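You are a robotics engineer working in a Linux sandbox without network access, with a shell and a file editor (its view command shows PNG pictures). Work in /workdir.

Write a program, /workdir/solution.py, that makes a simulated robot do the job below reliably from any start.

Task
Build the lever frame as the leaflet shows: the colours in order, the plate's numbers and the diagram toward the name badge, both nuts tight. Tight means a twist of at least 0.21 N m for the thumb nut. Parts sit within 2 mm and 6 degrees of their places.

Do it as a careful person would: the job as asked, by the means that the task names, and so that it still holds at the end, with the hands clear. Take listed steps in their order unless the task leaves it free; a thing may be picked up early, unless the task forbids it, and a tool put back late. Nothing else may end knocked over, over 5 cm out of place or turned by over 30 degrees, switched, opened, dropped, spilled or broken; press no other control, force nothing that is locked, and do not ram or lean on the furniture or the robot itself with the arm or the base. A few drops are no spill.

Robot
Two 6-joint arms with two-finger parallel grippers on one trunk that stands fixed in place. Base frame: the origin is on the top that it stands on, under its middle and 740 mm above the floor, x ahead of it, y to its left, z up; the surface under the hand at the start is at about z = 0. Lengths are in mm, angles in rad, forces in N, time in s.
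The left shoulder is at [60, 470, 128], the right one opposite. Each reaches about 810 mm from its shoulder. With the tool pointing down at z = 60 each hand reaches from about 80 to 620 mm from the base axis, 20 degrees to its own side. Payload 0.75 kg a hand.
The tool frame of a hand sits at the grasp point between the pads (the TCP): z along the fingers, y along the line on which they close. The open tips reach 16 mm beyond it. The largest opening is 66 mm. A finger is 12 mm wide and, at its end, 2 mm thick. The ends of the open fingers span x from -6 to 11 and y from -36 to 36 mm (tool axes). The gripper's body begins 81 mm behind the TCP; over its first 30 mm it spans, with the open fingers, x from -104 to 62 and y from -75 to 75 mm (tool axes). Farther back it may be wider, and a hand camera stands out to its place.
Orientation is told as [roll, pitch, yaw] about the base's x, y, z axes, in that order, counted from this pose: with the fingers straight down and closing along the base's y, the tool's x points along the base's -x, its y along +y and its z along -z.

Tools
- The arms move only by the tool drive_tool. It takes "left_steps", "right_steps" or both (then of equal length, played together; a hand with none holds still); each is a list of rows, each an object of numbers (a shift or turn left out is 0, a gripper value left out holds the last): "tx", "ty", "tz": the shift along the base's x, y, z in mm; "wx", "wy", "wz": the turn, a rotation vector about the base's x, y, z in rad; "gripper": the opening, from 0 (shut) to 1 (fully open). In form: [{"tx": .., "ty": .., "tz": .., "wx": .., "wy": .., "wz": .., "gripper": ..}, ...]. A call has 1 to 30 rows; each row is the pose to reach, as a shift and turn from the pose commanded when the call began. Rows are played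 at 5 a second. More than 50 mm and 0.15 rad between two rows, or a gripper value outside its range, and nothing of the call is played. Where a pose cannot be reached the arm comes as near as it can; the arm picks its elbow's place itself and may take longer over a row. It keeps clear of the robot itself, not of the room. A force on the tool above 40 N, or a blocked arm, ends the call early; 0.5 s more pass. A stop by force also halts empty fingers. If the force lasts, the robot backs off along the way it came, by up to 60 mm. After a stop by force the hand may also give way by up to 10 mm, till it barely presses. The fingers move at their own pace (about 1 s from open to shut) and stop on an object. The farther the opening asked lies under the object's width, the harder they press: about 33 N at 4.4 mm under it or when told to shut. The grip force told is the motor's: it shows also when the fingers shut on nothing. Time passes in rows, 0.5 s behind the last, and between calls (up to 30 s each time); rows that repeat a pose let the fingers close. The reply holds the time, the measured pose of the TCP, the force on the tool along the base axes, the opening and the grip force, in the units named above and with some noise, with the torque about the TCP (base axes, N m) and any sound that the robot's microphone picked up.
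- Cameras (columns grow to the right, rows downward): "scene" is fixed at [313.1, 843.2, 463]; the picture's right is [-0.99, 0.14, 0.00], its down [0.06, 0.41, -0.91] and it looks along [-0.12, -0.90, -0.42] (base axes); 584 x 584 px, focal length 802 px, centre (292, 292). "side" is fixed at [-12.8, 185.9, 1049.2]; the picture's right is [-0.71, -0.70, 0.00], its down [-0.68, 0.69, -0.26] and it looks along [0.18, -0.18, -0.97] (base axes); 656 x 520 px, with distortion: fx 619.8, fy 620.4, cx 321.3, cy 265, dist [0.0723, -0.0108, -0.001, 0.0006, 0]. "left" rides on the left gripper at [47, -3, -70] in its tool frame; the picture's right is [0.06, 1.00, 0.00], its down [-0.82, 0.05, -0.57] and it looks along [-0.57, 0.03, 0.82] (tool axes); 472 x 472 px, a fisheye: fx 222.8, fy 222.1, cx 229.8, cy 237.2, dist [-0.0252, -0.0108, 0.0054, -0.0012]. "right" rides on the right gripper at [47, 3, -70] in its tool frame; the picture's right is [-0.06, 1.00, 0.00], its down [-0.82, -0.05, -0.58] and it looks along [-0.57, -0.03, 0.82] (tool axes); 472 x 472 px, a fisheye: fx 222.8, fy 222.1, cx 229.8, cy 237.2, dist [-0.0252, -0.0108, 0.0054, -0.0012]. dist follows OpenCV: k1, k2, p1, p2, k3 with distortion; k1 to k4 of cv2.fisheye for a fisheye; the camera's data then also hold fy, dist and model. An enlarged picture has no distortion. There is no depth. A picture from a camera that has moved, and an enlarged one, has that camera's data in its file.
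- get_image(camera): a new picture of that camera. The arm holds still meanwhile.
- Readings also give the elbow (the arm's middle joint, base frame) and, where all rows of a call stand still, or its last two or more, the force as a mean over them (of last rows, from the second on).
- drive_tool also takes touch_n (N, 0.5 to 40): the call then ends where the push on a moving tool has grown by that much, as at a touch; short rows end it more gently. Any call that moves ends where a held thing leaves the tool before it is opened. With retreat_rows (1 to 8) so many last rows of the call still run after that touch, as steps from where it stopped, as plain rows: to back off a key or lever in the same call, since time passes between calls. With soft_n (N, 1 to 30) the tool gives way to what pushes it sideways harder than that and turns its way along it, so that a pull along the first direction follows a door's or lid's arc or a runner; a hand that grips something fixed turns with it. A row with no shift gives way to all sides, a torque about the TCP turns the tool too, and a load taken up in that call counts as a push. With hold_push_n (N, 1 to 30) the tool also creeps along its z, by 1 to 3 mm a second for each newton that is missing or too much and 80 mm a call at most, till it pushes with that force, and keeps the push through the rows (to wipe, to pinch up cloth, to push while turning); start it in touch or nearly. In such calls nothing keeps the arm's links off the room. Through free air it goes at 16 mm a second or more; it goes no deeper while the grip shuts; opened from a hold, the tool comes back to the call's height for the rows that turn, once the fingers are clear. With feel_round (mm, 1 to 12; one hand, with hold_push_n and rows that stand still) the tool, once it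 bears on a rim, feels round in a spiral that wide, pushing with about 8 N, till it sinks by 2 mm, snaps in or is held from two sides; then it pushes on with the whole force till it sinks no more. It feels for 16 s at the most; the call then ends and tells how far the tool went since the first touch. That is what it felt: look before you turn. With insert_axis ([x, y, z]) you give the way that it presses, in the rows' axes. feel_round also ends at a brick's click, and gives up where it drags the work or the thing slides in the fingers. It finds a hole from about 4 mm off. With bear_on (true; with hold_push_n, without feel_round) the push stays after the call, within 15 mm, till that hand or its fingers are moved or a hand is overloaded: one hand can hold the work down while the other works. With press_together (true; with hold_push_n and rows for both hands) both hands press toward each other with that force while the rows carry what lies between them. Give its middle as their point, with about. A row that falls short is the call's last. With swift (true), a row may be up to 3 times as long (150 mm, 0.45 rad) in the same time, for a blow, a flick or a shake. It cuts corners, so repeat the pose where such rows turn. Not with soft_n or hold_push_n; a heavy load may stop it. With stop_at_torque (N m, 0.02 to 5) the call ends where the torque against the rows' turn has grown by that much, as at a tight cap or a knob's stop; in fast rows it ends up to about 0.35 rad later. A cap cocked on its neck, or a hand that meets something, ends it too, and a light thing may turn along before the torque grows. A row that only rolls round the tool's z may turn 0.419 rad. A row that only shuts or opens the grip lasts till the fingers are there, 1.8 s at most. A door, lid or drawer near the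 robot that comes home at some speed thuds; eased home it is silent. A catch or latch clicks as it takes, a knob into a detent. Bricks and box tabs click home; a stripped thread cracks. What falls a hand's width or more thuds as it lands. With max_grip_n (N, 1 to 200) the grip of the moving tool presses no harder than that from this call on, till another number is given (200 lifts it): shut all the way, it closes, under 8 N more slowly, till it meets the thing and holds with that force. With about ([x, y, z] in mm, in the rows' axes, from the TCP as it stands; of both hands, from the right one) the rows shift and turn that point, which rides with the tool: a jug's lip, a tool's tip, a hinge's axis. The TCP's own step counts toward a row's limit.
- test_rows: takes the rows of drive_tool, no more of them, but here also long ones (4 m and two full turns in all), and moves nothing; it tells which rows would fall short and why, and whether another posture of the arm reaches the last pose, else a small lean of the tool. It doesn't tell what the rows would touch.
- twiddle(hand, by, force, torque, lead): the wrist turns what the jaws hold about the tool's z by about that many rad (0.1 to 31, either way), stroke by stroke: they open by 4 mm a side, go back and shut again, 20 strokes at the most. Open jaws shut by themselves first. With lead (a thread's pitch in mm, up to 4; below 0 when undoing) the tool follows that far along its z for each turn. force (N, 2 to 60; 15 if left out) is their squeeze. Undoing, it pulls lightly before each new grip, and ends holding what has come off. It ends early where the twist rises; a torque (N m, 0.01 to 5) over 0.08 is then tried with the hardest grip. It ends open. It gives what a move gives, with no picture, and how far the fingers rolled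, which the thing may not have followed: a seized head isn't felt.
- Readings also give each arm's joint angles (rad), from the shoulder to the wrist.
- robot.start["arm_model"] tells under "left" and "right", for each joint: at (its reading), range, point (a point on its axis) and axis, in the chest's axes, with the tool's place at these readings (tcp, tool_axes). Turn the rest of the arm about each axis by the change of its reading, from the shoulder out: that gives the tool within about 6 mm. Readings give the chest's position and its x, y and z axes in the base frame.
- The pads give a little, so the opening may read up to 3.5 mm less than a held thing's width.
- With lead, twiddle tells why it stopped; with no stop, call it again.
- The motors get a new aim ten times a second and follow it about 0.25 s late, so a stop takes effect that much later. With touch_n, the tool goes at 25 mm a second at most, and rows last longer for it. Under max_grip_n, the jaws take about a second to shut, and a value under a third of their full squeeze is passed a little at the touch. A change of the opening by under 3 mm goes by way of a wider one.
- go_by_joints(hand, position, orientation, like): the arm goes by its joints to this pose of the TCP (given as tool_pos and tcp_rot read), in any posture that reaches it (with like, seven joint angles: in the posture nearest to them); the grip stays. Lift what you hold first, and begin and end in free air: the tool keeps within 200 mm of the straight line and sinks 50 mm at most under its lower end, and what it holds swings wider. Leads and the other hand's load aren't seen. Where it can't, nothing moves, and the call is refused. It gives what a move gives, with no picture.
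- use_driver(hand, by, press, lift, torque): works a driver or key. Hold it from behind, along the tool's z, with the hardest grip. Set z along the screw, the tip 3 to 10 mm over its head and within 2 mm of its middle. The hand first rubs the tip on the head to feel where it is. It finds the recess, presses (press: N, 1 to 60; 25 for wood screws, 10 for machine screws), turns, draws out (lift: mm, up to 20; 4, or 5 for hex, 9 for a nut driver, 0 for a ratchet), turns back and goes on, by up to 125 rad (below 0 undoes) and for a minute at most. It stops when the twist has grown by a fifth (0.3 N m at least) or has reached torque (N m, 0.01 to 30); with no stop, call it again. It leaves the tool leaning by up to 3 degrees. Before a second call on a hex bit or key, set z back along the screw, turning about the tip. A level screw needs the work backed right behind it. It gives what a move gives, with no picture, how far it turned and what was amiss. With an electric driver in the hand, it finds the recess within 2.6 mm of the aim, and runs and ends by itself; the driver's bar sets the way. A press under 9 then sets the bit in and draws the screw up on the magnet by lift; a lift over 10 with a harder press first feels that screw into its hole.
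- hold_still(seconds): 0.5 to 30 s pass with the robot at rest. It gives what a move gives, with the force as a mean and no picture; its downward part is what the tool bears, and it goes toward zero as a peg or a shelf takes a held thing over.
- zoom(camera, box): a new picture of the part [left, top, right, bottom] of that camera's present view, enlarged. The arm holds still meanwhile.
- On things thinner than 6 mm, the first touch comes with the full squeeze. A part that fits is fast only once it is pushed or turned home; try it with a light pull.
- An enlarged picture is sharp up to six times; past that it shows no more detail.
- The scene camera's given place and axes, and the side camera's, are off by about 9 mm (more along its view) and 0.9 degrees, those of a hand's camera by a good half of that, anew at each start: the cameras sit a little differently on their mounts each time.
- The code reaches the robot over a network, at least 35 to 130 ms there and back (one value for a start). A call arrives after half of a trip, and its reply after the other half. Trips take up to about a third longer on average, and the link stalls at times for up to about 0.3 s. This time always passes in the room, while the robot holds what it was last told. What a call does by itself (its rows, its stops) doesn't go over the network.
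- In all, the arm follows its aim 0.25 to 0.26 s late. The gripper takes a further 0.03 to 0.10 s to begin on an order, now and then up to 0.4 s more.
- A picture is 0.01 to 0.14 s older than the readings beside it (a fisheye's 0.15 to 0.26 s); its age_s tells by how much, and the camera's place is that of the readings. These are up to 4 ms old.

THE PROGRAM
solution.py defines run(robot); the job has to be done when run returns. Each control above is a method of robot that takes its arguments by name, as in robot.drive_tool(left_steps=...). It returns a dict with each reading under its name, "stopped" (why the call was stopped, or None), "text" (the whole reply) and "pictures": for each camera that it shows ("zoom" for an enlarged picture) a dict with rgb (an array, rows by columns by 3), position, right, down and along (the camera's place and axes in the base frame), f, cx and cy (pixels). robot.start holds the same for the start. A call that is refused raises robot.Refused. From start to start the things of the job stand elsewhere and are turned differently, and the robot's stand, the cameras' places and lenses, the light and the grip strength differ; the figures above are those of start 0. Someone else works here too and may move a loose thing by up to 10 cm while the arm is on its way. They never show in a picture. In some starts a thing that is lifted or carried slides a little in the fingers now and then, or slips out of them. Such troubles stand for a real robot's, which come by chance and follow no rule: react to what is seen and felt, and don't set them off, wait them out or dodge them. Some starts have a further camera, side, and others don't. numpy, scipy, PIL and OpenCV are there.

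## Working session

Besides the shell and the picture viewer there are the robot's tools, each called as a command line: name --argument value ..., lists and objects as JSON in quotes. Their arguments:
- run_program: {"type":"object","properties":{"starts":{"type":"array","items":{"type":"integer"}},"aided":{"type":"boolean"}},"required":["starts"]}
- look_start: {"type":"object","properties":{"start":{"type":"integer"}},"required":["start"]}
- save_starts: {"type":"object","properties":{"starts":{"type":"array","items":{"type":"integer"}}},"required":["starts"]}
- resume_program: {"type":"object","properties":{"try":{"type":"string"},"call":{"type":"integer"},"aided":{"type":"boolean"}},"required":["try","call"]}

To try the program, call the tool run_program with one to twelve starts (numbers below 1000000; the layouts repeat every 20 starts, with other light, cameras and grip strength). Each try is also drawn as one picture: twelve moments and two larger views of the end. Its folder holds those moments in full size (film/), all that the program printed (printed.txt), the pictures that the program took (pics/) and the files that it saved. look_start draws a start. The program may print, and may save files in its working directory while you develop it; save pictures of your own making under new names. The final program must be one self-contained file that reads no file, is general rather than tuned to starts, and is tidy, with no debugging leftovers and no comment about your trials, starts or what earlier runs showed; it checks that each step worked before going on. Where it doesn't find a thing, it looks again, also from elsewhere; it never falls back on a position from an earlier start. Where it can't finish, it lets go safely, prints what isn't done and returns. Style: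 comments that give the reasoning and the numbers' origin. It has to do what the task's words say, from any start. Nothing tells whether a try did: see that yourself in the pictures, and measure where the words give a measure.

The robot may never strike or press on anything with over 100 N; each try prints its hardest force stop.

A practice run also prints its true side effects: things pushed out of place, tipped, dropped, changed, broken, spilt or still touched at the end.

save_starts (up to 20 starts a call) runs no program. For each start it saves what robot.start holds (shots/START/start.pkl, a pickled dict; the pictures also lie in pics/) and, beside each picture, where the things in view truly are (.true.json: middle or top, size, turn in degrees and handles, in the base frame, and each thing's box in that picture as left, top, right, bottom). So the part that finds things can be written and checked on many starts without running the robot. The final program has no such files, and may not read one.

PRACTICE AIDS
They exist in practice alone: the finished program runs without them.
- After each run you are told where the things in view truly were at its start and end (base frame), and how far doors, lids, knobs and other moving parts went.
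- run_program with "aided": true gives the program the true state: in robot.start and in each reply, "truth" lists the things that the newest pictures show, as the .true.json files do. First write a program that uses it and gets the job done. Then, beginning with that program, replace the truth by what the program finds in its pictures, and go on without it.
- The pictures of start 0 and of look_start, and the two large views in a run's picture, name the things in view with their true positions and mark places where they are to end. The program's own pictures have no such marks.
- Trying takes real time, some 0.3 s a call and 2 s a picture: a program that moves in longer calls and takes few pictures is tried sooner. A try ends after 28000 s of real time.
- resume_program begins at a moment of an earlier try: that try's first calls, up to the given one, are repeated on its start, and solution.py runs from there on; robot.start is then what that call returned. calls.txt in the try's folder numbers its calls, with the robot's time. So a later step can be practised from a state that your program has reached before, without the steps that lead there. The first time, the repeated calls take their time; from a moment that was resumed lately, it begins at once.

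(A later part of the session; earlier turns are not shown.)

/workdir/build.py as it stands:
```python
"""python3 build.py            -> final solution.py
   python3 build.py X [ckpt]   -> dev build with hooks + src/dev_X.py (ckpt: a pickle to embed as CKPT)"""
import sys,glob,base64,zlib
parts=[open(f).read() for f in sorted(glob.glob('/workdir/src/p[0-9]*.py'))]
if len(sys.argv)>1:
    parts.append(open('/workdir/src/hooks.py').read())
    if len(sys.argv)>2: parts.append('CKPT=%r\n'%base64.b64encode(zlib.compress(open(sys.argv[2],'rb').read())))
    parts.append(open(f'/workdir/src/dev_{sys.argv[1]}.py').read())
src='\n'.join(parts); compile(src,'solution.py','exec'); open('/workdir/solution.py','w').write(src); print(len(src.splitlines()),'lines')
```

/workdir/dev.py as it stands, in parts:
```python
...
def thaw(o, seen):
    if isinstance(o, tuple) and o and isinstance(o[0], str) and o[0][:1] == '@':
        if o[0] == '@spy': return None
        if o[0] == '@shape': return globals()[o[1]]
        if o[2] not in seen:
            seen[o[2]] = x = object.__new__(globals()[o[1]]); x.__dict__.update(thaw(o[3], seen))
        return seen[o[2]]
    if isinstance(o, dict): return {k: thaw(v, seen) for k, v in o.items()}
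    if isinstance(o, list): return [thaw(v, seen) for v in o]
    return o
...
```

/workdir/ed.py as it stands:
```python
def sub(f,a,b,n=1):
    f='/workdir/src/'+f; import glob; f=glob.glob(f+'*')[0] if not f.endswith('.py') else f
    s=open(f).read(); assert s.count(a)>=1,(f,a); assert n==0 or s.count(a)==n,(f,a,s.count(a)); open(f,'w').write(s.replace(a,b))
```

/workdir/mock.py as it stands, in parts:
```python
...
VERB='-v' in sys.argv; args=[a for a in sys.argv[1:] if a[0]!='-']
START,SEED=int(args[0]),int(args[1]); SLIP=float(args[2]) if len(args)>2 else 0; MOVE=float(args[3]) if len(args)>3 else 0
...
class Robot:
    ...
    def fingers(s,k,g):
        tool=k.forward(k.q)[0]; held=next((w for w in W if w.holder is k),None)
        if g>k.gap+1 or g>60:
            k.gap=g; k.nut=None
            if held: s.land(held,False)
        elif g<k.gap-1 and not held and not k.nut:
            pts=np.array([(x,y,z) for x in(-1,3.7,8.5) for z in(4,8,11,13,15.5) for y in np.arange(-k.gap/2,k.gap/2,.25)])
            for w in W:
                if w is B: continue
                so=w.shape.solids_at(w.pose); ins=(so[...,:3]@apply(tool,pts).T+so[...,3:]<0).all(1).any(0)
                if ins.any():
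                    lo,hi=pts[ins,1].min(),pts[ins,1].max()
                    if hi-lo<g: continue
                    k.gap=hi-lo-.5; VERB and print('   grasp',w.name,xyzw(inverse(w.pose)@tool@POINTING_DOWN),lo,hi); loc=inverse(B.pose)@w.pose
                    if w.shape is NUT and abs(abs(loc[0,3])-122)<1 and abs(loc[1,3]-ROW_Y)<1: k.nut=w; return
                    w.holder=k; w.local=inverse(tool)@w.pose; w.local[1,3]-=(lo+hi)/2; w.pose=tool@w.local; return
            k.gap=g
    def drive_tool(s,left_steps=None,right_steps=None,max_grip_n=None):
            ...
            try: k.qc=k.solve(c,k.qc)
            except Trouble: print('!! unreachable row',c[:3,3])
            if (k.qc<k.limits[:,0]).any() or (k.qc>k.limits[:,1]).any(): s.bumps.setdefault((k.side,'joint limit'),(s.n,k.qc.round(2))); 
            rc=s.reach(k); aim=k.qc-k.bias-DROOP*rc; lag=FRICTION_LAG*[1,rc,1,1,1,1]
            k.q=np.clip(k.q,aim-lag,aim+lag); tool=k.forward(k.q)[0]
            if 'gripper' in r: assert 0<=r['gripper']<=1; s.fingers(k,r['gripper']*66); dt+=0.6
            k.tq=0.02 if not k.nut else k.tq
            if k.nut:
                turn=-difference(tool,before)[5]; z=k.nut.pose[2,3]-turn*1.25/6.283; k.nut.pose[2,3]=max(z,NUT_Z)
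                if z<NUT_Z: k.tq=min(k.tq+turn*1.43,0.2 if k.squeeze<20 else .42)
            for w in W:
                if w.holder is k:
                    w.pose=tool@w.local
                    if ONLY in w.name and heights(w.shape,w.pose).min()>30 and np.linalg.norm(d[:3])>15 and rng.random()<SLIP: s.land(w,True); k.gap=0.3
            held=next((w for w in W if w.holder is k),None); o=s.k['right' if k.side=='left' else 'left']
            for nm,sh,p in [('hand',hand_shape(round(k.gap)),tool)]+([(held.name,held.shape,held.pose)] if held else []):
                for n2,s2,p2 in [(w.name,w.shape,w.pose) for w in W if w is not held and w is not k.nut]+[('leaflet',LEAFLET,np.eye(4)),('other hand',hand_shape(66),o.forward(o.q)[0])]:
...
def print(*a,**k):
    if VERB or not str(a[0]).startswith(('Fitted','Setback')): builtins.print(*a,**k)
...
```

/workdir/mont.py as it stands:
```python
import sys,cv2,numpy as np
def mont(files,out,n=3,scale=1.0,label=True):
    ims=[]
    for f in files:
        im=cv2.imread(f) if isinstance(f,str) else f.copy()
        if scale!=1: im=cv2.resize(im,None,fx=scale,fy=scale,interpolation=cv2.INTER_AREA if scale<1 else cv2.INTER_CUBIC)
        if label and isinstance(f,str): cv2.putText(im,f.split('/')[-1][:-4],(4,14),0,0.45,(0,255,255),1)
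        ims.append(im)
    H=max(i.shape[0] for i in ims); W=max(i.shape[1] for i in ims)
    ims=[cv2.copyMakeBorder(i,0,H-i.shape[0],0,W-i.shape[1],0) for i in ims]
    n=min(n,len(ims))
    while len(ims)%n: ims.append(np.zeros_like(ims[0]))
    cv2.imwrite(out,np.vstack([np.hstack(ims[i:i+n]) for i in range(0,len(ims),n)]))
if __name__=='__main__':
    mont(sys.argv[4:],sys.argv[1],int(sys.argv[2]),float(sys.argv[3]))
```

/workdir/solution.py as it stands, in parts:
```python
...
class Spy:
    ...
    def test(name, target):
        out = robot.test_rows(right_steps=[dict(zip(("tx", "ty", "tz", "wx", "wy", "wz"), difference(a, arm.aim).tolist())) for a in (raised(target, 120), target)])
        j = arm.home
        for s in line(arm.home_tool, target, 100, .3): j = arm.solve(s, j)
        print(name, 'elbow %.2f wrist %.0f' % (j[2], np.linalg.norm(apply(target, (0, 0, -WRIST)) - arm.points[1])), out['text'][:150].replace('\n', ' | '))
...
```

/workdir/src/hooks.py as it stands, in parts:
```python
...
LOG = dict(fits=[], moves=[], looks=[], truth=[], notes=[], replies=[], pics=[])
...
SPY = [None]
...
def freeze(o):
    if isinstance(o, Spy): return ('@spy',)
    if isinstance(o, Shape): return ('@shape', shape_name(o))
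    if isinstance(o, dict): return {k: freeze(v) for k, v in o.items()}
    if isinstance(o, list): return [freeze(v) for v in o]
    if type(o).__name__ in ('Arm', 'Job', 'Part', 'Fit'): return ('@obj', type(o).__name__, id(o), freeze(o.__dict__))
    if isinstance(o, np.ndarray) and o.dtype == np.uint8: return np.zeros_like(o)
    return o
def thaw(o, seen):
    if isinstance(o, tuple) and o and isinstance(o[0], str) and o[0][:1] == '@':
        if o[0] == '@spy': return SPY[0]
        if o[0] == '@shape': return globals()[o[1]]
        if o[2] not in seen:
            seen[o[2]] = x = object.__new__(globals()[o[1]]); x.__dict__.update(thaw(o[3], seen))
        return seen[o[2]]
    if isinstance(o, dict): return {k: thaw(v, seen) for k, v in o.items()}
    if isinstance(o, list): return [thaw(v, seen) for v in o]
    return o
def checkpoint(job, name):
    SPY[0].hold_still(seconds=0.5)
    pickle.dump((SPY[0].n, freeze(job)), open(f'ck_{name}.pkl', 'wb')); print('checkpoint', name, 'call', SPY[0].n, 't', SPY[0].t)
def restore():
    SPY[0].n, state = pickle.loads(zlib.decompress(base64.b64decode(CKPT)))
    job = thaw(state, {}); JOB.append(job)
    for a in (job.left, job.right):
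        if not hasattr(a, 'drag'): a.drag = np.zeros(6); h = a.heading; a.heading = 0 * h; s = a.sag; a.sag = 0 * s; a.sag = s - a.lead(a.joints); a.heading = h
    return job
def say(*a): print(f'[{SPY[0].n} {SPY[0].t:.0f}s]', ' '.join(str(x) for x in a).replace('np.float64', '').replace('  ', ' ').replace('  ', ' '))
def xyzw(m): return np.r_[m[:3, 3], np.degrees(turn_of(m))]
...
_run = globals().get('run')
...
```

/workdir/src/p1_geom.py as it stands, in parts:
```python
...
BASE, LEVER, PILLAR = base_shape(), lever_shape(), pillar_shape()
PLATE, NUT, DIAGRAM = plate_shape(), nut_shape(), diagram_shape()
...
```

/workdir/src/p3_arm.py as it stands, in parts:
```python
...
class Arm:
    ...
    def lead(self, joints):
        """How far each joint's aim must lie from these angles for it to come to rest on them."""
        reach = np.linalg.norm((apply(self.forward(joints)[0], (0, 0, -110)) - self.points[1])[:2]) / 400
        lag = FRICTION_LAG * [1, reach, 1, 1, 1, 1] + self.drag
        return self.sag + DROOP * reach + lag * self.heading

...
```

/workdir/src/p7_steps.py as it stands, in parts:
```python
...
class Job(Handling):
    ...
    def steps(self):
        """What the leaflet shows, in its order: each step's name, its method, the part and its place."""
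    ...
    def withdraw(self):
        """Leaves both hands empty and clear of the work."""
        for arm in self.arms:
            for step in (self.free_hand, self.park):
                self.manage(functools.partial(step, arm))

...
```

```bash
cd /workdir && python3 - <<'E'
s=open('/workdir/mock.py').read()
s=s.replace("k.gap=hi-lo-.5; VERB","k.gap=hi-lo-.5\n                    if w.shape is NUT and k.gap>23: k.gap=28.\n                    if w.shape is PILLAR and 13<k.gap<18: k.gap=17.\n                    VERB")
s=s.replace("turn*1.25/6.283","turn*4/6.283")
open('/workdir/mock.py','w').write(s)
E
cat > mocks.sh <<'E'
#!/bin/bash
# mocks.sh "args" "args" ... two at a time
printf '%s\n' "$@" | xargs -P2 -I{} sh -c 'OMP_NUM_THREADS=1 OPENBLAS_NUM_THREADS=1 timeout 280 python3 /workdir/mock.py {} > "/tmp/mk_{}.txt" 2>&1'
for a in "$@"; do echo "== $a"; cut -c1-200 "/tmp/mk_$a.txt" | tail -${N:-14}; done
E
chmod +x mocks.sh; ./mocks.sh "1 1 0.06 0 signal" "2 2 0.06 0 signal" "3 3 0.12 0 pillar" "4 4 0.12 0 nut" "5 5 0.15 0 plate" "6 6 0.15 0 diagram" "7 7 0 0.03" "8 8 0 0.03"
```

```text
== 1 1 0.06 0 signal
[49] ** dropped yellow signal lever [ 272.9  232.4    8.9 -123.7    7.5  123.7]
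[53 61] TROUBLE the yellow lever is not seen in the fingers 
[63 73] TROUBLE the yellow lever lies where no hand can get at it 
[74 82] TROUBLE the yellow lever lies where no hand can get at it 
[85 91] TROUBLE the yellow lever lies where no hand can get at it 
[96 100] TROUBLE the yellow lever lies where no hand can get at it 
[107 108] TROUBLE the yellow lever lies where no hand can get at it 
Not done: the yellow lever, the red lever, the blue lever, the black lever, the brown lever, the white lever, the left pillar, the right pillar, the plate, the left nut, the right nut, the diagram
start 1 seed 1 sim 110 cpu 6 {'hold': 12, 'pic': 56, 'drive': 40} 
 bumps {}
 ends [array([290., 310., 225.]), array([ 290., -310.,  225.])] OFF: ['yellow signal lever', 'red signal lever', 'blue signal lever', 'black signal lever', 'brown signal lever', 'white signal lever', 
== 2 2 0.06 0 signal
[49] ** dropped yellow signal lever [231.7 238.    8.9  21.8  88.1 -21.8]
[53 61] TROUBLE the yellow lever is not seen in the fingers 
[63 73] TROUBLE the yellow lever lies where no hand can get at it 
[74 82] TROUBLE the yellow lever lies where no hand can get at it 
[85 91] TROUBLE the yellow lever lies where no hand can get at it 
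[96 100] TROUBLE the yellow lever lies where no hand can get at it 
[107 108] TROUBLE the yellow lever lies where no hand can get at it 
Not done: the yellow lever, the red lever, the blue lever, the black lever, the brown lever, the white lever, the left pillar, the right pillar, the plate, the left nut, the right nut, the diagram
start 2 seed 2 sim 110 cpu 4 {'hold': 12, 'pic': 56, 'drive': 40} 
 bumps {}
 ends [array([290., 310., 225.]), array([ 290., -310.,  225.])] OFF: ['yellow signal lever', 'red signal lever', 'blue signal lever', 'black signal lever', 'brown signal lever', 'white signal lever', 
== 3 3 0.12 0 pillar
[159] ** dropped spacer pillar [ 125.3 -161.5    0.     0.     0.    29.6]
[163 215] TROUBLE the pillar is not seen in the fingers 
[178] ** dropped spacer pillar [156.8 -60.4   0.    0.    0.  -25. ]
[181 239] TROUBLE the pillar is not seen in the fingers 
The lever frame is built.
start 3 seed 3 sim 644 cpu 36 {'hold': 6, 'pic': 139, 'drive': 266, 'test': 6} 
 bumps {}
 ends [array([290., 310., 225.]), array([ 290., -310.,  225.])] OFF: []
== 4 4 0.12 0 nut
[246] ** dropped thumb nut [ 137.  -222.     0.     0.     0.   108.7]
[249 336] TROUBLE the nut is not seen in the fingers 
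The lever frame is built.
start 4 seed 4 sim 639 cpu 38 {'hold': 4, 'pic': 136, 'drive': 265, 'test': 8} 
 bumps {}
 ends [array([290., 310., 225.]), array([ 290., -310.,  225.])] OFF: []
== 5 5 0.15 0 plate
[258] ** dropped slotted plate [ 260.6 -252.     0.     0.     0.   -95.7]
[264 377] TROUBLE the plate is not seen in the fingers 
[296] ** dropped slotted plate [ 242.4 -239.4    0.     0.     0.   -86.2]
[299 436] TROUBLE the plate is not seen in the fingers 
[331] ** dropped slotted plate [ 174.5 -230.1    0.     0.     0.   -98.8]
[334 494] TROUBLE the plate is not seen in the fingers 
[365] ** dropped slotted plate [ 144.1 -106.4    0.     0.     0.   -91.4]
[368 551] TROUBLE the plate is not seen in the fingers 
[386] ** dropped slotted plate [169.3  33.9   0.    0.    0.  -99.3]
[389 584] TROUBLE the plate is not seen in the fingers 
Not done: the plate, the left nut, the right nut, the diagram
start 5 seed 5 sim 588 cpu 33 {'hold': 12, 'pic': 145, 'drive': 223, 'test': 10} 
 bumps {}
 ends [array([290., 310., 225.]), array([ 290.1, -310.1,  225. ])] OFF: ['slotted plate', 'track diagram', 'thumb nut', 'thumb nut']
== 6 6 0.15 0 diagram
[378] ** dropped track diagram [346.5  -7.4   0.    0.    0.  -78.5]
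[382 597] TROUBLE the diagram is not seen in the fingers 
The lever frame is built.
start 6 seed 6 sim 652 cpu 37 {'hold': 4, 'pic': 136, 'drive': 267, 'test': 8} 
 bumps {}
 ends [array([290., 310., 225.]), array([ 290., -310.,  225.])] OFF: []
== 7 7 0 0.03
[148] ** moved white signal lever [175.9 300.2   6.    0.    0.  -72.7]
[150 193] TROUBLE the white lever is not where it was 
[189] ** moved spacer pillar [ 228.1 -266.9    6.     0.     0.  -105. ]
[213 288] TROUBLE the pillar is not where it was 
[244 329] TROUBLE the plate lies where no hand can get at it 
[254 345] TROUBLE the plate lies where no hand can get at it 
[262 352] TROUBLE the plate lies where no hand can get at it 
[269 358] TROUBLE the plate lies where no hand can get at it 
[276 364] TROUBLE the plate lies where no hand can get at it 
[283 370] TROUBLE the plate lies where no hand can get at it 
Not done: the plate, the left nut, the right nut, the diagram
start 7 seed 7 sim 371 cpu 30 {'hold': 18, 'pic': 113, 'drive': 151, 'test': 2} 
 bumps {}
 ends [array([290., 310., 225.]), array([ 290., -310.,  225.])] OFF: ['slotted plate', 'track diagram', 'thumb nut', 'thumb nut']
== 8 8 0 0.03
[16] ** moved yellow signal lever [324.3 328.3   6.    0.    0.  -97.9]
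[154] ** moved spacer pillar [ 252.4 -130.2    6.     0.     0.   -95.9]
[157 207] TROUBLE the pillar is not where it was 
[180] ** moved spacer pillar [ 162.9 -249.6    6.     0.     0.   -85.7]
[180] ** moved spacer pillar [ 214.3 -228.9    6.     0.     0.   -80.6]
[202] ** moved spacer pillar [ 210.1 -159.3    6.     0.     0.   -61.8]
[204 285] TROUBLE the pillar is not where it was 
[278] ** moved track diagram [ 318.7 -240.2    6.     0.     0.   -97.2]
[401 630] TROUBLE the diagram is not where it was 
The lever frame is built.
start 8 seed 8 sim 680 cpu 42 {'hold': 8, 'pic': 143, 'drive': 274, 'test': 8} 
 bumps {}
 ends [array([290., 310., 225.]), array([ 290., -310.,  225.])] OFF: []
```

```bash
cd /workdir && a=(); for s in $(seq 0 19); do a+=("$s 0"); done; N=5 ./mocks.sh "${a[@]}" | grep -v "^ ends.*OFF: \[\]\|bumps {}\|is built" | cut -c1-150
```

```text
== 0 0
start 0 seed 0 sim 616 cpu 42 {'hold': 2, 'pic': 131, 'drive': 254, 'test': 7} 
== 1 0
start 1 seed 0 sim 616 cpu 37 {'hold': 2, 'pic': 131, 'drive': 254, 'test': 4} 
== 2 0
start 2 seed 0 sim 615 cpu 50 {'hold': 2, 'pic': 131, 'drive': 254, 'test': 5} 
== 3 0
start 3 seed 0 sim 613 cpu 34 {'hold': 2, 'pic': 131, 'drive': 254, 'test': 6} 
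== 4 0
start 4 seed 0 sim 614 cpu 44 {'hold': 2, 'pic': 131, 'drive': 254, 'test': 8} 
== 5 0
start 5 seed 0 sim 621 cpu 37 {'hold': 2, 'pic': 131, 'drive': 255, 'test': 6} 
== 6 0
start 6 seed 0 sim 616 cpu 40 {'hold': 2, 'pic': 131, 'drive': 254, 'test': 8} 
== 7 0
start 7 seed 0 sim 615 cpu 42 {'hold': 2, 'pic': 131, 'drive': 254, 'test': 6} 
== 8 0
start 8 seed 0 sim 630 cpu 32 {'hold': 2, 'pic': 131, 'drive': 256, 'test': 8} 
== 9 0
start 9 seed 0 sim 629 cpu 32 {'hold': 2, 'pic': 131, 'drive': 256, 'test': 7} 
== 10 0
start 10 seed 0 sim 618 cpu 32 {'hold': 2, 'pic': 131, 'drive': 254, 'test': 6} 
== 11 0
start 11 seed 0 sim 618 cpu 40 {'hold': 2, 'pic': 131, 'drive': 254, 'test': 5} 
== 12 0
start 12 seed 0 sim 616 cpu 38 {'hold': 2, 'pic': 131, 'drive': 254, 'test': 6} 
== 13 0
start 13 seed 0 sim 633 cpu 42 {'hold': 2, 'pic': 131, 'drive': 256, 'test': 9} 
== 14 0
start 14 seed 0 sim 628 cpu 42 {'hold': 2, 'pic': 131, 'drive': 255, 'test': 6} 
== 15 0
start 15 seed 0 sim 625 cpu 44 {'hold': 2, 'pic': 131, 'drive': 255, 'test': 7} 
== 16 0
start 16 seed 0 sim 624 cpu 39 {'hold': 2, 'pic': 131, 'drive': 256, 'test': 5} 
== 17 0
start 17 seed 0 sim 621 cpu 37 {'hold': 2, 'pic': 131, 'drive': 254, 'test': 6} 
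== 18 0
start 18 seed 0 sim 632 cpu 30 {'hold': 2, 'pic': 131, 'drive': 256, 'test': 7} 
== 19 0
start 19 seed 0 sim 620 cpu 44 {'hold': 2, 'pic': 131, 'drive': 255, 'test': 8} 
```

```bash
cd /workdir && python3 mock.py 7 7 0 0.03 -v > /tmp/m.txt 2>&1; sed -n '/moved spacer/,$p' /tmp/m.txt | grep -v "sight\|  base\|   s \|   t " | cut -c1-150 | head -34
```

```text
[23] ** moved spacer pillar [ 162.9 -150.1    6.     0.     0.   -76.8]
[25] ** moved spacer pillar [ 209.1 -198.5    6.     0.     0.   -78.1]
[26 38] survey 0.0 [0.9, 0.9, 0.9, 0.9, 0.9, 0.9, 0.9, 0.9, 0.9, 0.9] [285.  51.   0.   0.   0. -76.]
[29 41]      turned 0.3
[29 41]    spot lever 0 0.9 84 -> 0.9 84 [323. 330.   6.   0.   0. -90.]
[30 41]      turned 0.3
[30 41]    spot lever 0 0.9 83 -> 0.9 83 [323. 386.   6.   0.   0. -90.]
[31 41]      turned 0.3
[31 41]    spot lever 0 0.9 82 -> 0.9 82 [323. 274.   6.   0.   0. -90.]
[32 41]      turned 0.3
[32 41]    spot lever 0 0.9 71 -> 0.9 71 [237. 386.   6.   0.   0. -90.]
[33 41]      turned 0.3
[33 41]    spot lever 0 0.9 68 -> 0.9 68 [237. 274.   6.   0.   0. -90.]
[34 42]      turned 0.3
[34 42]    spot lever 0 0.9 62 -> 0.9 62 [237. 330.   6.   0.   0. -90.]
[34 42] FOUND yellow lever [323. 330.   6.   0.   0. -90.]
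[34 42] FOUND brown lever [323. 386.   6.   0.   0. -90.]
[34 42] FOUND blue lever [323. 274.   6.   0.   0. -90.]
[34 42] FOUND red lever [237. 386.   6.   0.   0. -90.]
[34 42] FOUND white lever [237. 274.   6.   0.   0. -90.]
[34 42] FOUND black lever [237. 330.   6.   0.   0. -90.]
[37 44]      turned 0.3
[37 44]    spot diagram 0 0.9 167 -> 0.9 167 [ 378. -290.    6.    0.    0.  -89.]
[37 44] FOUND diagram [ 378. -290.    6.    0.    0.  -89.]
[38 44]      turned 0.3
[38 44]    spot plate 0 0.9 194 -> 0.9 194 [ 333. -249.   18.    0.    0.  -96.]
[38 44] FOUND plate [ 333.  -249.4   18.     0.     0.   -96.1]
[39 44]    spot pillar 0 0.9 69 -> 0.9 69 [ 209. -198.    6.    0.    0.  -78.]
[40 45]    spot pillar 0 0.9 67 -> 0.9 67 [ 207. -227.    6.    0.    0.  -89.]
[40 45] FOUND pillar [ 209.1 -198.5    6.     0.     0.   -78.1]
[40 45] FOUND pillar [ 207. -227.    6.    0.    0.  -89.]
[41 45]    spot nut 0 0.9 82 -> 0.9 82 [ 212. -332.    6.    0.    0.   91.]
[42 45]    spot nut 0 0.9 73 -> 0.9 73 [ 212. -397.    6.    0.    0.   91.]
[42 45] FOUND nut [ 212. -332.    6.    0.    0.   91.]
```

```bash
cd /workdir && cat >> src/hooks.py <<'E'

def truth_now(word):
    seen = {}
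    for n, tr in LOG['truth'][-3:]:
        for t in tr:
            if word in t['name']: seen[(t['name'], *np.round(t['centre'], -1))] = t
    return [(t['centre'], t['yaw'], t['tilt']) for t in seen.values()]
def report(job, part=None):
    if part is None: return ''
    checkpoint(job, 'trouble%d' % SPY[0].n)
    return 'thought', np.round(xyzw(part.pose)), 'true', truth_now(part.name.split()[0]), 'base', truth_now('base')
_manage = Job.manage
def manage(self, step, *a):
    if a: say('STEP', step.__name__, a[0].name)
    ok = _manage(self, step, *a)
    if ok and a and (a[0] in (self.levers[-1], self.pillars[-1], self.plate, self.nuts[-1])): checkpoint(self, a[0].name.split()[-1])
    return ok
Job.manage = manage
E
cat > src/dev_a.py <<'E'
def experiment(robot):
    _run(robot)
E
cat > src/dev_b.py <<'E'
def experiment(robot):
    job = Job(robot); job.manage(job.take_stock); job.manage(*job.steps()[0][1:]); job.withdraw()
E
python3 - <<'E'
s=open('/workdir/src/hooks.py').read()
s=s.replace("""    if isinstance(o, list): return [freeze(v) for v in o]
""","""    if isinstance(o, list): return [freeze(v) for v in o]
    if isinstance(o, tuple): return ('@tuple', [freeze(v) for v in o])
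""")
s=s.replace("""        if o[0] == '@spy': return SPY[0]
""","""        if o[0] == '@spy': return SPY[0]
        if o[0] == '@tuple': return tuple(thaw(o[1], seen))
""")
s=s.replace("""    for a in (job.left, job.right):
        if not hasattr(a, 'drag'): a.drag = np.zeros(6); h = a.heading; a.heading = 0 * h; s = a.sag; a.sag = 0 * s; a.sag = s - a.lead(a.joints); a.heading = h
""","")
open('/workdir/src/hooks.py','w').write(s)
s=open('/workdir/dev.py').read()
s=s.replace("""        if o[0] == '@spy': return None
""","""        if o[0] == '@spy': return None
        if o[0] == '@tuple': return tuple(thaw(o[1], seen))
""")
open('/workdir/dev.py','w').write(s)
E
python3 build.py b
```

```text
1812 lines
```

run_program --starts '[19,3]' --aided true

```text
start 19: the program ran to its end; ended at 9 s after 10 calls; force stops 0; side effects: none; picture: runs/026_start19/film.png
truly, at the start (base frame, mm): lever frame base middle [294.0, 43.0, 36.0], turned -98.0 degrees; yellow signal lever middle [315.0, 345.0, 67.0], turned -81.0 degrees; red signal lever middle [222.0, 387.0, 67.0], turned -81.0 degrees; blue signal lever middle [324.0, 289.0, 67.0], turned -81.0 degrees; black signal lever middle [230.0, 331.0, 67.0], turned -81.0 degrees; brown signal lever middle [307.0, 400.0, 67.0], turned -81.0 degrees; white signal lever middle [239.0, 276.0, 67.0], turned -81.0 degrees; slotted plate middle [287.0, -281.0, 21.0], turned -88.0 degrees; spacer pillar middle [204.0, -169.0, 23.0], turned -88.0 degrees; spacer pillar middle [206.0, -219.0, 23.0], turned -88.0 degrees; track diagram middle [377.0, -279.0, 60.0], turned -88.0 degrees; thumb nut middle [211.0, -323.0, 13.0], turned 92.0 degrees; thumb nut middle [213.0, -388.0, 13.0], turned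 92.0 degrees; lever frame leaflet middle [493.0, 60.0, 133.0], turned -88.0 degrees; fittings board middle [292.0, -281.0, 10.0], turned -88.0 degrees; lever board middle [273.0, 338.0, 7.0], turned -81.0 degrees
truly, at the end (base frame, mm): lever frame base middle [294.0, 43.0, 36.0], turned -98.0 degrees; yellow signal lever middle [315.0, 345.0, 67.0], turned -81.0 degrees; red signal lever middle [222.0, 387.0, 67.0], turned -81.0 degrees; blue signal lever middle [324.0, 289.0, 67.0], turned -81.0 degrees; black signal lever middle [230.0, 331.0, 67.0], turned -81.0 degrees; brown signal lever middle [307.0, 400.0, 67.0], turned -81.0 degrees; white signal lever middle [239.0, 276.0, 67.0], turned -81.0 degrees; slotted plate middle [287.0, -281.0, 21.0], turned -88.0 degrees; spacer pillar middle [204.0, -169.0, 23.0], turned -88.0 degrees; spacer pillar middle [206.0, -219.0, 23.0], turned -88.0 degrees; track diagram middle [377.0, -279.0, 60.0], turned -88.0 degrees; thumb nut middle [211.0, -323.0, 13.0], turned 92.0 degrees; thumb nut middle [213.0, -388.0, 13.0], turned 92.0 degrees; fittings board middle [292.0, -281.0, 10.0], turned -88.0 degrees; lever frame leaflet middle [493.0, 60.0, 133.0], turned -88.0 degrees; lever board middle [273.0, 338.0, 7.0], turned -81.0 degrees
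Traceback (most recent call last):
  File "solution.py", line 1672, in manage
    step(*arguments)
    ~~~~^^^^^^^^^^^^
  File "solution.py", line 1651, in take_stock
    self.survey()
    ~~~~~~~~~~~^^
  File "solution.py", line 1093, in survey
    own += [(arm, arm.joints, seen)] * (seen.support > 0.7)
           ~~~~~~~~~~~~~~~~~~~~~~~~~~^~~~~~~~~~~~~~~~~~~~~~
TypeError: can't multiply sequence by non-int of type 'numpy.bool'
calls 10 time 9.0 real 28

start 3: the program ran to its end; ended at 9 s after 10 calls; force stops 0; side effects: none; picture: runs/026_start3/film.png
truly, at the start (base frame, mm): lever frame base middle [271.0, 60.0, 36.0], turned -98.0 degrees; yellow signal lever middle [324.0, 330.0, 67.0], turned -91.0 degrees; red signal lever middle [240.0, 388.0, 67.0], turned -91.0 degrees; blue signal lever middle [323.0, 274.0, 67.0], turned -91.0 degrees; black signal lever middle [238.0, 332.0, 67.0], turned -91.0 degrees; brown signal lever middle [326.0, 386.0, 67.0], turned -91.0 degrees; white signal lever middle [237.0, 276.0, 67.0], turned -91.0 degrees; slotted plate middle [281.0, -290.0, 21.0], turned -90.0 degrees; spacer pillar middle [202.0, -174.0, 23.0], turned -90.0 degrees; spacer pillar middle [201.0, -224.0, 23.0], turned -90.0 degrees; track diagram middle [371.0, -290.0, 60.0], turned -90.0 degrees; thumb nut middle [204.0, -329.0, 13.0], turned 90.0 degrees; thumb nut middle [204.0, -394.0, 13.0], turned 90.0 degrees; lever frame leaflet middle [497.0, 45.0, 133.0], turned -90.0 degrees; fittings board middle [286.0, -290.0, 10.0], turned -90.0 degrees; lever board middle [281.0, 331.0, 7.0], turned -91.0 degrees
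truly, at the end (base frame, mm): lever frame base middle [271.0, 60.0, 36.0], turned -98.0 degrees; yellow signal lever middle [324.0, 330.0, 67.0], turned -91.0 degrees; red signal lever middle [240.0, 388.0, 67.0], turned -91.0 degrees; blue signal lever middle [323.0, 274.0, 67.0], turned -91.0 degrees; black signal lever middle [238.0, 332.0, 67.0], turned -91.0 degrees; brown signal lever middle [326.0, 386.0, 67.0], turned -91.0 degrees; white signal lever middle [237.0, 276.0, 67.0], turned -91.0 degrees; slotted plate middle [281.0, -290.0, 21.0], turned -90.0 degrees; spacer pillar middle [202.0, -174.0, 23.0], turned -90.0 degrees; spacer pillar middle [201.0, -224.0, 23.0], turned -90.0 degrees; track diagram middle [371.0, -290.0, 60.0], turned -90.0 degrees; thumb nut middle [204.0, -329.0, 13.0], turned 90.0 degrees; thumb nut middle [204.0, -394.0, 13.0], turned 90.0 degrees; fittings board middle [286.0, -290.0, 10.0], turned -90.0 degrees; lever frame leaflet middle [497.0, 45.0, 133.0], turned -90.0 degrees; lever board middle [281.0, 331.0, 7.0], turned -91.0 degrees
Traceback (most recent call last):
  File "solution.py", line 1672, in manage
    step(*arguments)
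    ~~~~^^^^^^^^^^^^
  File "solution.py", line 1651, in take_stock
    self.survey()
    ~~~~~~~~~~~^^
  File "solution.py", line 1093, in survey
    own += [(arm, arm.joints, seen)] * (seen.support > 0.7)
           ~~~~~~~~~~~~~~~~~~~~~~~~~~^~~~~~~~~~~~~~~~~~~~~~
TypeError: can't multiply sequence by non-int of type 'numpy.bool'
calls 10 time 8.8 real 28
```

```bash
cd /workdir && python3 - <<'E'
from ed import sub
sub('p5','''                    own += [(arm, arm.joints, seen)] * (seen.support > 0.7)
''','''                    if seen.support > 0.7:
                        own.append((arm, arm.joints, seen))
''')
E
python3 build.py b
```

```text
1813 lines
```

run_program --starts '[19]' --aided true

```text
start 19: the program ran to its end; ended at 115 s after 76 calls; force stops 0; side effects: none; picture: runs/027_start19/film.png
truly, at the start (base frame, mm): lever frame base middle [294.0, 43.0, 36.0], turned -98.0 degrees; yellow signal lever middle [315.0, 345.0, 67.0], turned -81.0 degrees; red signal lever middle [222.0, 387.0, 67.0], turned -81.0 degrees; blue signal lever middle [324.0, 289.0, 67.0], turned -81.0 degrees; black signal lever middle [230.0, 331.0, 67.0], turned -81.0 degrees; brown signal lever middle [307.0, 400.0, 67.0], turned -81.0 degrees; white signal lever middle [239.0, 276.0, 67.0], turned -81.0 degrees; slotted plate middle [287.0, -281.0, 21.0], turned -88.0 degrees; spacer pillar middle [204.0, -169.0, 23.0], turned -88.0 degrees; spacer pillar middle [206.0, -219.0, 23.0], turned -88.0 degrees; track diagram middle [377.0, -279.0, 60.0], turned -88.0 degrees; thumb nut middle [211.0, -323.0, 13.0], turned 92.0 degrees; thumb nut middle [213.0, -388.0, 13.0], turned 92.0 degrees; lever frame leaflet middle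 [493.0, 60.0, 133.0], turned -88.0 degrees; fittings board middle [292.0, -281.0, 10.0], turned -88.0 degrees; lever board middle [273.0, 338.0, 7.0], turned -81.0 degrees
truly, at the end (base frame, mm): lever frame base middle [294.0, 43.0, 36.0], turned -98.0 degrees; yellow signal lever middle [286.0, 120.0, 79.0], turned -98.0 degrees; red signal lever middle [222.0, 387.0, 67.0], turned -81.0 degrees; blue signal lever middle [324.0, 289.0, 67.0], turned -81.0 degrees; black signal lever middle [230.0, 331.0, 67.0], turned -81.0 degrees; brown signal lever middle [307.0, 400.0, 67.0], turned -81.0 degrees; white signal lever middle [239.0, 276.0, 67.0], turned -81.0 degrees; slotted plate middle [287.0, -281.0, 21.0], turned -88.0 degrees; spacer pillar middle [204.0, -169.0, 23.0], turned -88.0 degrees; spacer pillar middle [206.0, -219.0, 23.0], turned -88.0 degrees; track diagram middle [377.0, -279.0, 60.0], turned -88.0 degrees; thumb nut middle [211.0, -323.0, 13.0], turned 92.0 degrees; thumb nut middle [213.0, -388.0, 13.0], turned 92.0 degrees; fittings board middle [292.0, -281.0, 10.0], turned -88.0 degrees; lever board middle [273.0, 338.0, 7.0], turned -81.0 degrees; lever frame leaflet middle [493.0, 60.0, 133.0], turned -88.0 degrees
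0.87 72 [216. 393. 5. 0. 0. -79.]
[36 66s]   turned 0.97
[36 66s]  spot lever 0 0.71 48 -> 0.96 67 [225. 338. 7. 0. 1. -80.]
[36 66s] FOUND black lever [225.5 337.9 6. 0. 0. -80. ]
[36 66s] FOUND white lever [234.9 282.2 6. 0. 0. -80.1]
[36 66s] FOUND blue lever [319. 298.3 6. 0. 0. -79.9]
[36 66s] FOUND yellow lever [309.8 352.7 6. 0. 0. -80. ]
[36 66s] FOUND red lever [215.2 393.6 6. 0. 0. -79.7]
[36 66s] FOUND brown lever [300.3 408.7 6. 0. 0. -79.6]
[39 72s]   turned 0.96
[39 72s]  spot diagram 0 0.9 168 -> 0.9 166 [ 381. -271. 7. -0. -0. -88.]
[40 72s]   turned 0.83
[40 72s]  spot diagram 0 0.82 127 -> 0.78 122 [ 380. -251. 7. -0. -0. -88.]
[41 72s]   turned 0.84
[41 72s]  spot diagram 0 0.81 117 -> 0.79 114 [ 379. -239. 7. 0. -0. -87.]
[41 72s] FOUND diagram [ 380.7 -270.8 6.  0.  0. -87.8]
[42 72s]   turned 0.8
[42 72s]  spot plate 0 0.84 226 -> 0.92 241 [ 292. -274. 18. -0. -0. -88.]
[43 72s]   turned 0.63
[43 72s]  spot plate 0 0.67 179 -> 0.7 187 [ 291. -245. 18. -0. -0. -88.]
[44 72s]   turned 0.56
[44 72s]  spot plate 0 0.57 148 -> 0.62 161 [ 294. -334. 18. 0. 0. -88.]
[44 72s] FOUND plate [ 291.9 -274.4 18.  0.  0. -87.7]
[45 72s]  spot pillar 0 0.9 68 -> 0.81 57 [ 209. -213. 6. -1. 0. -0.]
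[46 72s]  spot pillar 0 0.88 66 -> 0.83 59 [ 207. -163. 7. -1. -0. -0.]
[47 72s]  spot pillar 0 0.58 41 -> 0.17 12 [ 272. -356. 4. -0. 0. 0.]
[48 72s]  spot pillar 0 0.64 17 -> 0.22 6 [ 375. -185. 3. -0. -0. -0.]
[48 72s] FOUND pillar [ 207.2 -163.2 6.  0.  0. -0. ]
[48 72s] FOUND pillar [ 209.3 -212.8 6.  0.  0. -0. ]
[49 72s]  spot nut 0 0.9 75 -> 0.81 65 [ 219. -383. 6. 0. -0. 17.]
[50 72s]  spot nut 0 0.82 80 -> 0.68 63 [ 217. -318. 3. -0. -0. 18.]
[51 72s]  spot nut 0 0.72 17 -> 0.26 4 [ 308. -152. 9. -0. 0. 2.]
[52 72s]  spot nut 0 0.64 18 -> 0.35 9 [ 271. -177. 8. -0. 0. 5.]
[52 72s] FOUND nut [ 219.3 -382.8 6.  0.  0. 17.4]
[52 72s] FOUND nut [ 216.8 -318.3 6.  0.  0. 17.5]
[52 72s] STEP set_lever yellow lever
[55 84s] check yellow lever 0.89 [ 0.1 -0.3 -1.9 0. -0.1 0.1]
[60 91s] gap 5.0 [-1.1 -0.8 -0.6 0.1 -0.3 -0.1]
[65 100s] sight yellow lever 0.86 [-0.7 0.2 -0.6 0.7 0.1 0. ] 5.0
[66 100s]  base 0.84 [-0.2 -0. 0.6 -0. 0. -0. ]
[70 108s] sight yellow lever 0.98 [ 0.8 0.3 0.2 -0.1 -0.5 0. ] 5.0
[71 108s]  base 0.84 [ 0.2 -0.3 -0.5 0.1 -0. -0.1]
[71 108s] SEAT yellow lever [-0.2 -0.6 0.1 -0.1 -0.5 0.2]
[75 112s]  base 0.86 [ 0.1 0.6 0.5 0. -0. 0.1]
[75 112s] CONFIRM yellow lever 0.94 [-0.2 -0.5 -0.9 -0.5 -0.1 -0. ] -0.7
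calls 76 time 114.8 real 284
```

```bash
cd /workdir; cut -c1-140 runs/027_start19/printed.txt | head -80
```

```text
[26 64s] survey 2.2 [0.99, 0.96, 0.96, 0.94, 0.96, 0.96, 0.96, 0.94, 0.94, 0.97] [293.5 50.4 0. 0. 0. -96.9]
[29 66s]   turned 0.88
[29 66s]  spot lever 0 0.92 75 -> 0.88 72 [215. 394. 4. 0. 1. -80.]
[30 66s]   turned 0.78
[30 66s]  spot lever 0 0.83 80 -> 0.79 76 [300. 409. 4. 0. 0. -80.]
[31 66s]   turned 0.83
[31 66s]  spot lever 0 0.84 75 -> 0.87 80 [310. 353. 5. 0. 0. -80.]
[32 66s]   turned 0.88
[32 66s]  spot lever 0 0.78 70 -> 0.89 81 [319. 298. 6. 1. 0. -80.]
[33 66s]   turned 0.91
[33 66s]  spot lever 0 0.85 59 -> 0.92 66 [235. 282. 5. -0. -0. -80.]
[34 66s]   turned 0.83
[34 66s]  spot lever 0 0.71 65 -> 0.89 81 [310. 353. 5. 0. 0. -80.]
[35 66s]   turned 0.85
[35 66s]  spot lever 0 0.69 59 -> 0.87 72 [216. 393. 5. 0. 0. -79.]
[36 66s]   turned 0.97
[36 66s]  spot lever 0 0.71 48 -> 0.96 67 [225. 338. 7. 0. 1. -80.]
[36 66s] FOUND black lever [225.5 337.9 6. 0. 0. -80. ]
[36 66s] FOUND white lever [234.9 282.2 6. 0. 0. -80.1]
[36 66s] FOUND blue lever [319. 298.3 6. 0. 0. -79.9]
[36 66s] FOUND yellow lever [309.8 352.7 6. 0. 0. -80. ]
[36 66s] FOUND red lever [215.2 393.6 6. 0. 0. -79.7]
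[36 66s] FOUND brown lever [300.3 408.7 6. 0. 0. -79.6]
[39 72s]   turned 0.96
[39 72s]  spot diagram 0 0.9 168 -> 0.9 166 [ 381. -271. 7. -0. -0. -88.]
[40 72s]   turned 0.83
[40 72s]  spot diagram 0 0.82 127 -> 0.78 122 [ 380. -251. 7. -0. -0. -88.]
[41 72s]   turned 0.84
[41 72s]  spot diagram 0 0.81 117 -> 0.79 114 [ 379. -239. 7. 0. -0. -87.]
[41 72s] FOUND diagram [ 380.7 -270.8 6.  0.  0. -87.8]
[42 72s]   turned 0.8
[42 72s]  spot plate 0 0.84 226 -> 0.92 241 [ 292. -274. 18. -0. -0. -88.]
[43 72s]   turned 0.63
[43 72s]  spot plate 0 0.67 179 -> 0.7 187 [ 291. -245. 18. -0. -0. -88.]
[44 72s]   turned 0.56
[44 72s]  spot plate 0 0.57 148 -> 0.62 161 [ 294. -334. 18. 0. 0. -88.]
[44 72s] FOUND plate [ 291.9 -274.4 18.  0.  0. -87.7]
[45 72s]  spot pillar 0 0.9 68 -> 0.81 57 [ 209. -213. 6. -1. 0. -0.]
[46 72s]  spot pillar 0 0.88 66 -> 0.83 59 [ 207. -163. 7. -1. -0. -0.]
[47 72s]  spot pillar 0 0.58 41 -> 0.17 12 [ 272. -356. 4. -0. 0. 0.]
[48 72s]  spot pillar 0 0.64 17 -> 0.22 6 [ 375. -185. 3. -0. -0. -0.]
[48 72s] FOUND pillar [ 207.2 -163.2 6.  0.  0. -0. ]
[48 72s] FOUND pillar [ 209.3 -212.8 6.  0.  0. -0. ]
[49 72s]  spot nut 0 0.9 75 -> 0.81 65 [ 219. -383. 6. 0. -0. 17.]
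[50 72s]  spot nut 0 0.82 80 -> 0.68 63 [ 217. -318. 3. -0. -0. 18.]
[51 72s]  spot nut 0 0.72 17 -> 0.26 4 [ 308. -152. 9. -0. 0. 2.]
[52 72s]  spot nut 0 0.64 18 -> 0.35 9 [ 271. -177. 8. -0. 0. 5.]
[52 72s] FOUND nut [ 219.3 -382.8 6.  0.  0. 17.4]
[52 72s] FOUND nut [ 216.8 -318.3 6.  0.  0. 17.5]
[52 72s] STEP set_lever yellow lever
[55 84s] check yellow lever 0.89 [ 0.1 -0.3 -1.9 0. -0.1 0.1]
[60 91s] gap 5.0 [-1.1 -0.8 -0.6 0.1 -0.3 -0.1]
[65 100s] sight yellow lever 0.86 [-0.7 0.2 -0.6 0.7 0.1 0. ] 5.0
[66 100s]  base 0.84 [-0.2 -0. 0.6 -0. 0. -0. ]
[70 108s] sight yellow lever 0.98 [ 0.8 0.3 0.2 -0.1 -0.5 0. ] 5.0
[71 108s]  base 0.84 [ 0.2 -0.3 -0.5 0.1 -0. -0.1]
[71 108s] SEAT yellow lever [-0.2 -0.6 0.1 -0.1 -0.5 0.2]
[75 112s]  base 0.86 [ 0.1 0.6 0.5 0. -0. 0.1]
[75 112s] CONFIRM yellow lever 0.94 [-0.2 -0.5 -0.9 -0.5 -0.1 -0. ] -0.7
calls 76 time 114.8 real 284
```

```bash
cd /workdir
cat >> src/dev_a.py <<'E'
    for _ in range(1): print('.' * 2000)
E
python3 build.py a
```

```text
1814 lines
```

run_program --starts '[20,21,22,23,24,25,26,27,28,29,30,31]' --aided true

```text
start 20: the program ran to its end; ended at 2066 s after 980 calls; force stops 0; side effects: none; picture: runs/028_start20/film.png
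truly, at the start (base frame, mm): lever frame base middle [268.0, 33.0, 36.0], turned -85.0 degrees; yellow signal lever middle [305.0, 340.0, 67.0], turned -68.0 degrees; red signal lever middle [204.0, 360.0, 67.0], turned -68.0 degrees; blue signal lever middle [326.0, 289.0, 67.0], turned -68.0 degrees; black signal lever middle [225.0, 308.0, 67.0], turned -68.0 degrees; brown signal lever middle [284.0, 392.0, 67.0], turned -68.0 degrees; white signal lever middle [246.0, 256.0, 67.0], turned -68.0 degrees; slotted plate middle [285.0, -285.0, 21.0], turned -90.0 degrees; spacer pillar middle [205.0, -170.0, 23.0], turned -90.0 degrees; spacer pillar middle [205.0, -220.0, 23.0], turned -90.0 degrees; track diagram middle [375.0, -285.0, 60.0], turned -90.0 degrees; thumb nut middle [208.0, -325.0, 13.0], turned 90.0 degrees; thumb nut middle [208.0, -390.0, 13.0], turned 90.0 degrees; lever frame leaflet middle [500.0, 50.0, 133.0], turned -90.0 degrees; fittings board middle [290.0, -285.0, 10.0], turned -90.0 degrees; lever board middle [265.0, 324.0, 7.0], turned -68.0 degrees
truly, at the end (base frame, mm): lever frame base middle [269.0, 33.0, 36.0], turned -85.0 degrees; yellow signal lever middle [245.0, 106.0, 79.0], turned -85.0 degrees; red signal lever middle [247.0, 76.0, 79.0], turned -85.0 degrees; blue signal lever middle [249.0, 46.0, 79.0], turned -86.0 degrees; black signal lever middle [252.0, 16.0, 79.0], turned -85.0 degrees; brown signal lever middle [254.0, -14.0, 79.0], turned -86.0 degrees; white signal lever middle [257.0, -44.0, 79.0], turned -85.0 degrees; slotted plate middle [250.0, 31.0, 55.0], turned -85.0 degrees; spacer pillar middle [241.0, 153.0, 35.0], turned -176.0 degrees; spacer pillar middle [260.0, -91.0, 35.0], turned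 4.0 degrees; track diagram middle [312.0, 36.0, 72.0], turned -85.0 degrees; thumb nut middle [241.0, 153.0, 64.0], turned -67.0 degrees; thumb nut middle [260.0, -90.0, 64.0], turned 141.0 degrees; lever board middle [265.0, 325.0, 7.0], turned -68.0 degrees; fittings board middle [290.0, -285.0, 10.0], turned -90.0 degrees; lever frame leaflet middle [500.0, 50.0, 133.0], turned -90.0 degrees
 [ 0.3 1.9 1. -0. 0.1 0.1]
[968 2045s] sight diagram 0.84 [ 0.4 -0.2 -0.2 -0.1 -0.1 -0.1] 4.0
[969 2045s]  base 0.72 [ 0. 0.1 -0.1 0. 0. 0. ]
[973 2054s] sight diagram 0.96 [ 0.2 -0.2 0. -0.2 0.1 -0. ] 4.0
[974 2054s]  base 0.73 [ 0.1 0.1 -0.3 0. -0. 0. ]
[974 2054s] SEAT diagram [ 0.1 -1.2 1. -0.5 0.2 0.1]
[978 2058s]  base 0.73 [-0. 0. -0. -0. 0. 0.]
[978 2058s] CONFIRM diagram 0.88 [ 0.1 -0.8 0.7 0.3 0.1 -0. ] 0.8
Fitted: the diagram
The lever frame is built.
..............................................................................................................................................................................................................................................................................................................................................................................................................................................................................................................................................................................................................................................................................................................................................................................................................................................................................................................................................................................................................................................................................................................................................................................................................................................................................................................................................................................................................................................................................................................................................................................................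..................................................................................................................................................................................................................................................................................................................................................................................................................................................................................
calls 980 time 2065.7 real 3504

start 21: the program ran to its end; ended at 478 s after 177 calls; force stops 0; side effects: none; picture: runs/028_start21/film.png
truly, at the start (base frame, mm): lever frame base middle [297.0, 57.0, 36.0], turned -77.0 degrees; yellow signal lever middle [307.0, 337.0, 67.0], turned -83.0 degrees; red signal lever middle [215.0, 383.0, 67.0], turned -83.0 degrees; blue signal lever middle [313.0, 281.0, 67.0], turned -83.0 degrees; black signal lever middle [221.0, 327.0, 67.0], turned -83.0 degrees; brown signal lever middle [300.0, 393.0, 67.0], turned -83.0 degrees; white signal lever middle [228.0, 271.0, 67.0], turned -83.0 degrees; slotted plate middle [285.0, -285.0, 21.0], turned -90.0 degrees; spacer pillar middle [205.0, -170.0, 23.0], turned -90.0 degrees; spacer pillar middle [205.0, -220.0, 23.0], turned -90.0 degrees; track diagram middle [375.0, -285.0, 60.0], turned -90.0 degrees; thumb nut middle [208.0, -325.0, 13.0], turned 90.0 degrees; thumb nut middle [208.0, -390.0, 13.0], turned 90.0 degrees; lever frame leaflet middle [500.0, 51.0, 133.0], turned -90.0 degrees; fittings board middle [290.0, -285.0, 10.0], turned -90.0 degrees; lever board middle [264.0, 332.0, 7.0], turned -83.0 degrees
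truly, at the end (base frame, mm): lever frame base middle [297.0, 57.0, 36.0], turned -77.0 degrees; yellow signal lever middle [169.0, 17.0, 61.0], turned -90.0 degrees; red signal lever middle [215.0, 383.0, 67.0], turned -83.0 degrees; blue signal lever middle [313.0, 281.0, 67.0], turned -83.0 degrees; black signal lever middle [221.0, 327.0, 67.0], turned -83.0 degrees; brown signal lever middle [300.0, 393.0, 67.0], turned -83.0 degrees; white signal lever middle [228.0, 271.0, 67.0], turned -83.0 degrees; slotted plate middle [285.0, -285.0, 21.0], turned -90.0 degrees; spacer pillar middle [205.0, -170.0, 23.0], turned -90.0 degrees; spacer pillar middle [205.0, -220.0, 23.0], turned -90.0 degrees; track diagram middle [375.0, -285.0, 60.0], turned -90.0 degrees; thumb nut middle [208.0, -325.0, 13.0], turned 90.0 degrees; thumb nut middle [208.0, -390.0, 13.0], turned 90.0 degrees; lever board middle [264.0, 332.0, 7.0], turned -83.0 degrees; fittings board middle [290.0, -285.0, 10.0], turned -90.0 degrees; lever frame leaflet middle [500.0, 51.0, 133.0], turned -90.0 degrees
9 t 462.9
[169 463s] TROUBLE the left hand finds no free way ('thought', array([308., 331., 113., 0., -1., -84.]), 'true', [([311.0, 335.0, 173.0], -84.0, 1)], 'base', [([297.0, 57.0, 36.0], -77.0, 0)])
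[171 468s] sight yellow lever 0.95 [-0.9 0.2 -0.7 1.1 0.3 -0.3] 4.8
Not done: the yellow lever, the red lever, the blue lever, the black lever, the brown lever, the white lever, the left pillar, the right pillar, the plate, the left nut, the right nut, the diagram
................................................................................................................................................................................................................................................................................................................................................................................................................................................................................................................................................................................................................................................................................................................................................................................................................................................................................................................................................................................................................................................................................................................................................................................................................................................................................................................................................................................................................................................................................................................................................................................................................................................................................................................................................................................................................................................................................................................................................................................................................................................................................
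calls 177 time 478.2 real 2243

start 22: the program ran to its end; ended at 608 s after 377 calls; force stops 0; side effects: none; picture: runs/028_start22/film.png
truly, at the start (base frame, mm): lever frame base middle [269.0, 44.0, 36.0], turned -75.0 degrees; yellow signal lever middle [323.0, 330.0, 67.0], turned -90.0 degrees; red signal lever middle [237.0, 386.0, 67.0], turned -90.0 degrees; blue signal lever middle [323.0, 274.0, 67.0], turned -90.0 degrees; black signal lever middle [237.0, 330.0, 67.0], turned -90.0 degrees; brown signal lever middle [323.0, 386.0, 67.0], turned -90.0 degrees; white signal lever middle [237.0, 274.0, 67.0], turned -90.0 degrees; slotted plate middle [285.0, -285.0, 21.0], turned -90.0 degrees; spacer pillar middle [205.0, -170.0, 23.0], turned -90.0 degrees; spacer pillar middle [205.0, -220.0, 23.0], turned -90.0 degrees; track diagram middle [375.0, -285.0, 60.0], turned -90.0 degrees; thumb nut middle [208.0, -325.0, 13.0], turned 90.0 degrees; thumb nut middle [208.0, -390.0, 13.0], turned 90.0 degrees; lever frame leaflet middle [500.0, 51.0, 133.0], turned -90.0 degrees; lever board middle [280.0, 330.0, 7.0], turned -90.0 degrees; fittings board middle [290.0, -285.0, 10.0], turned -90.0 degrees
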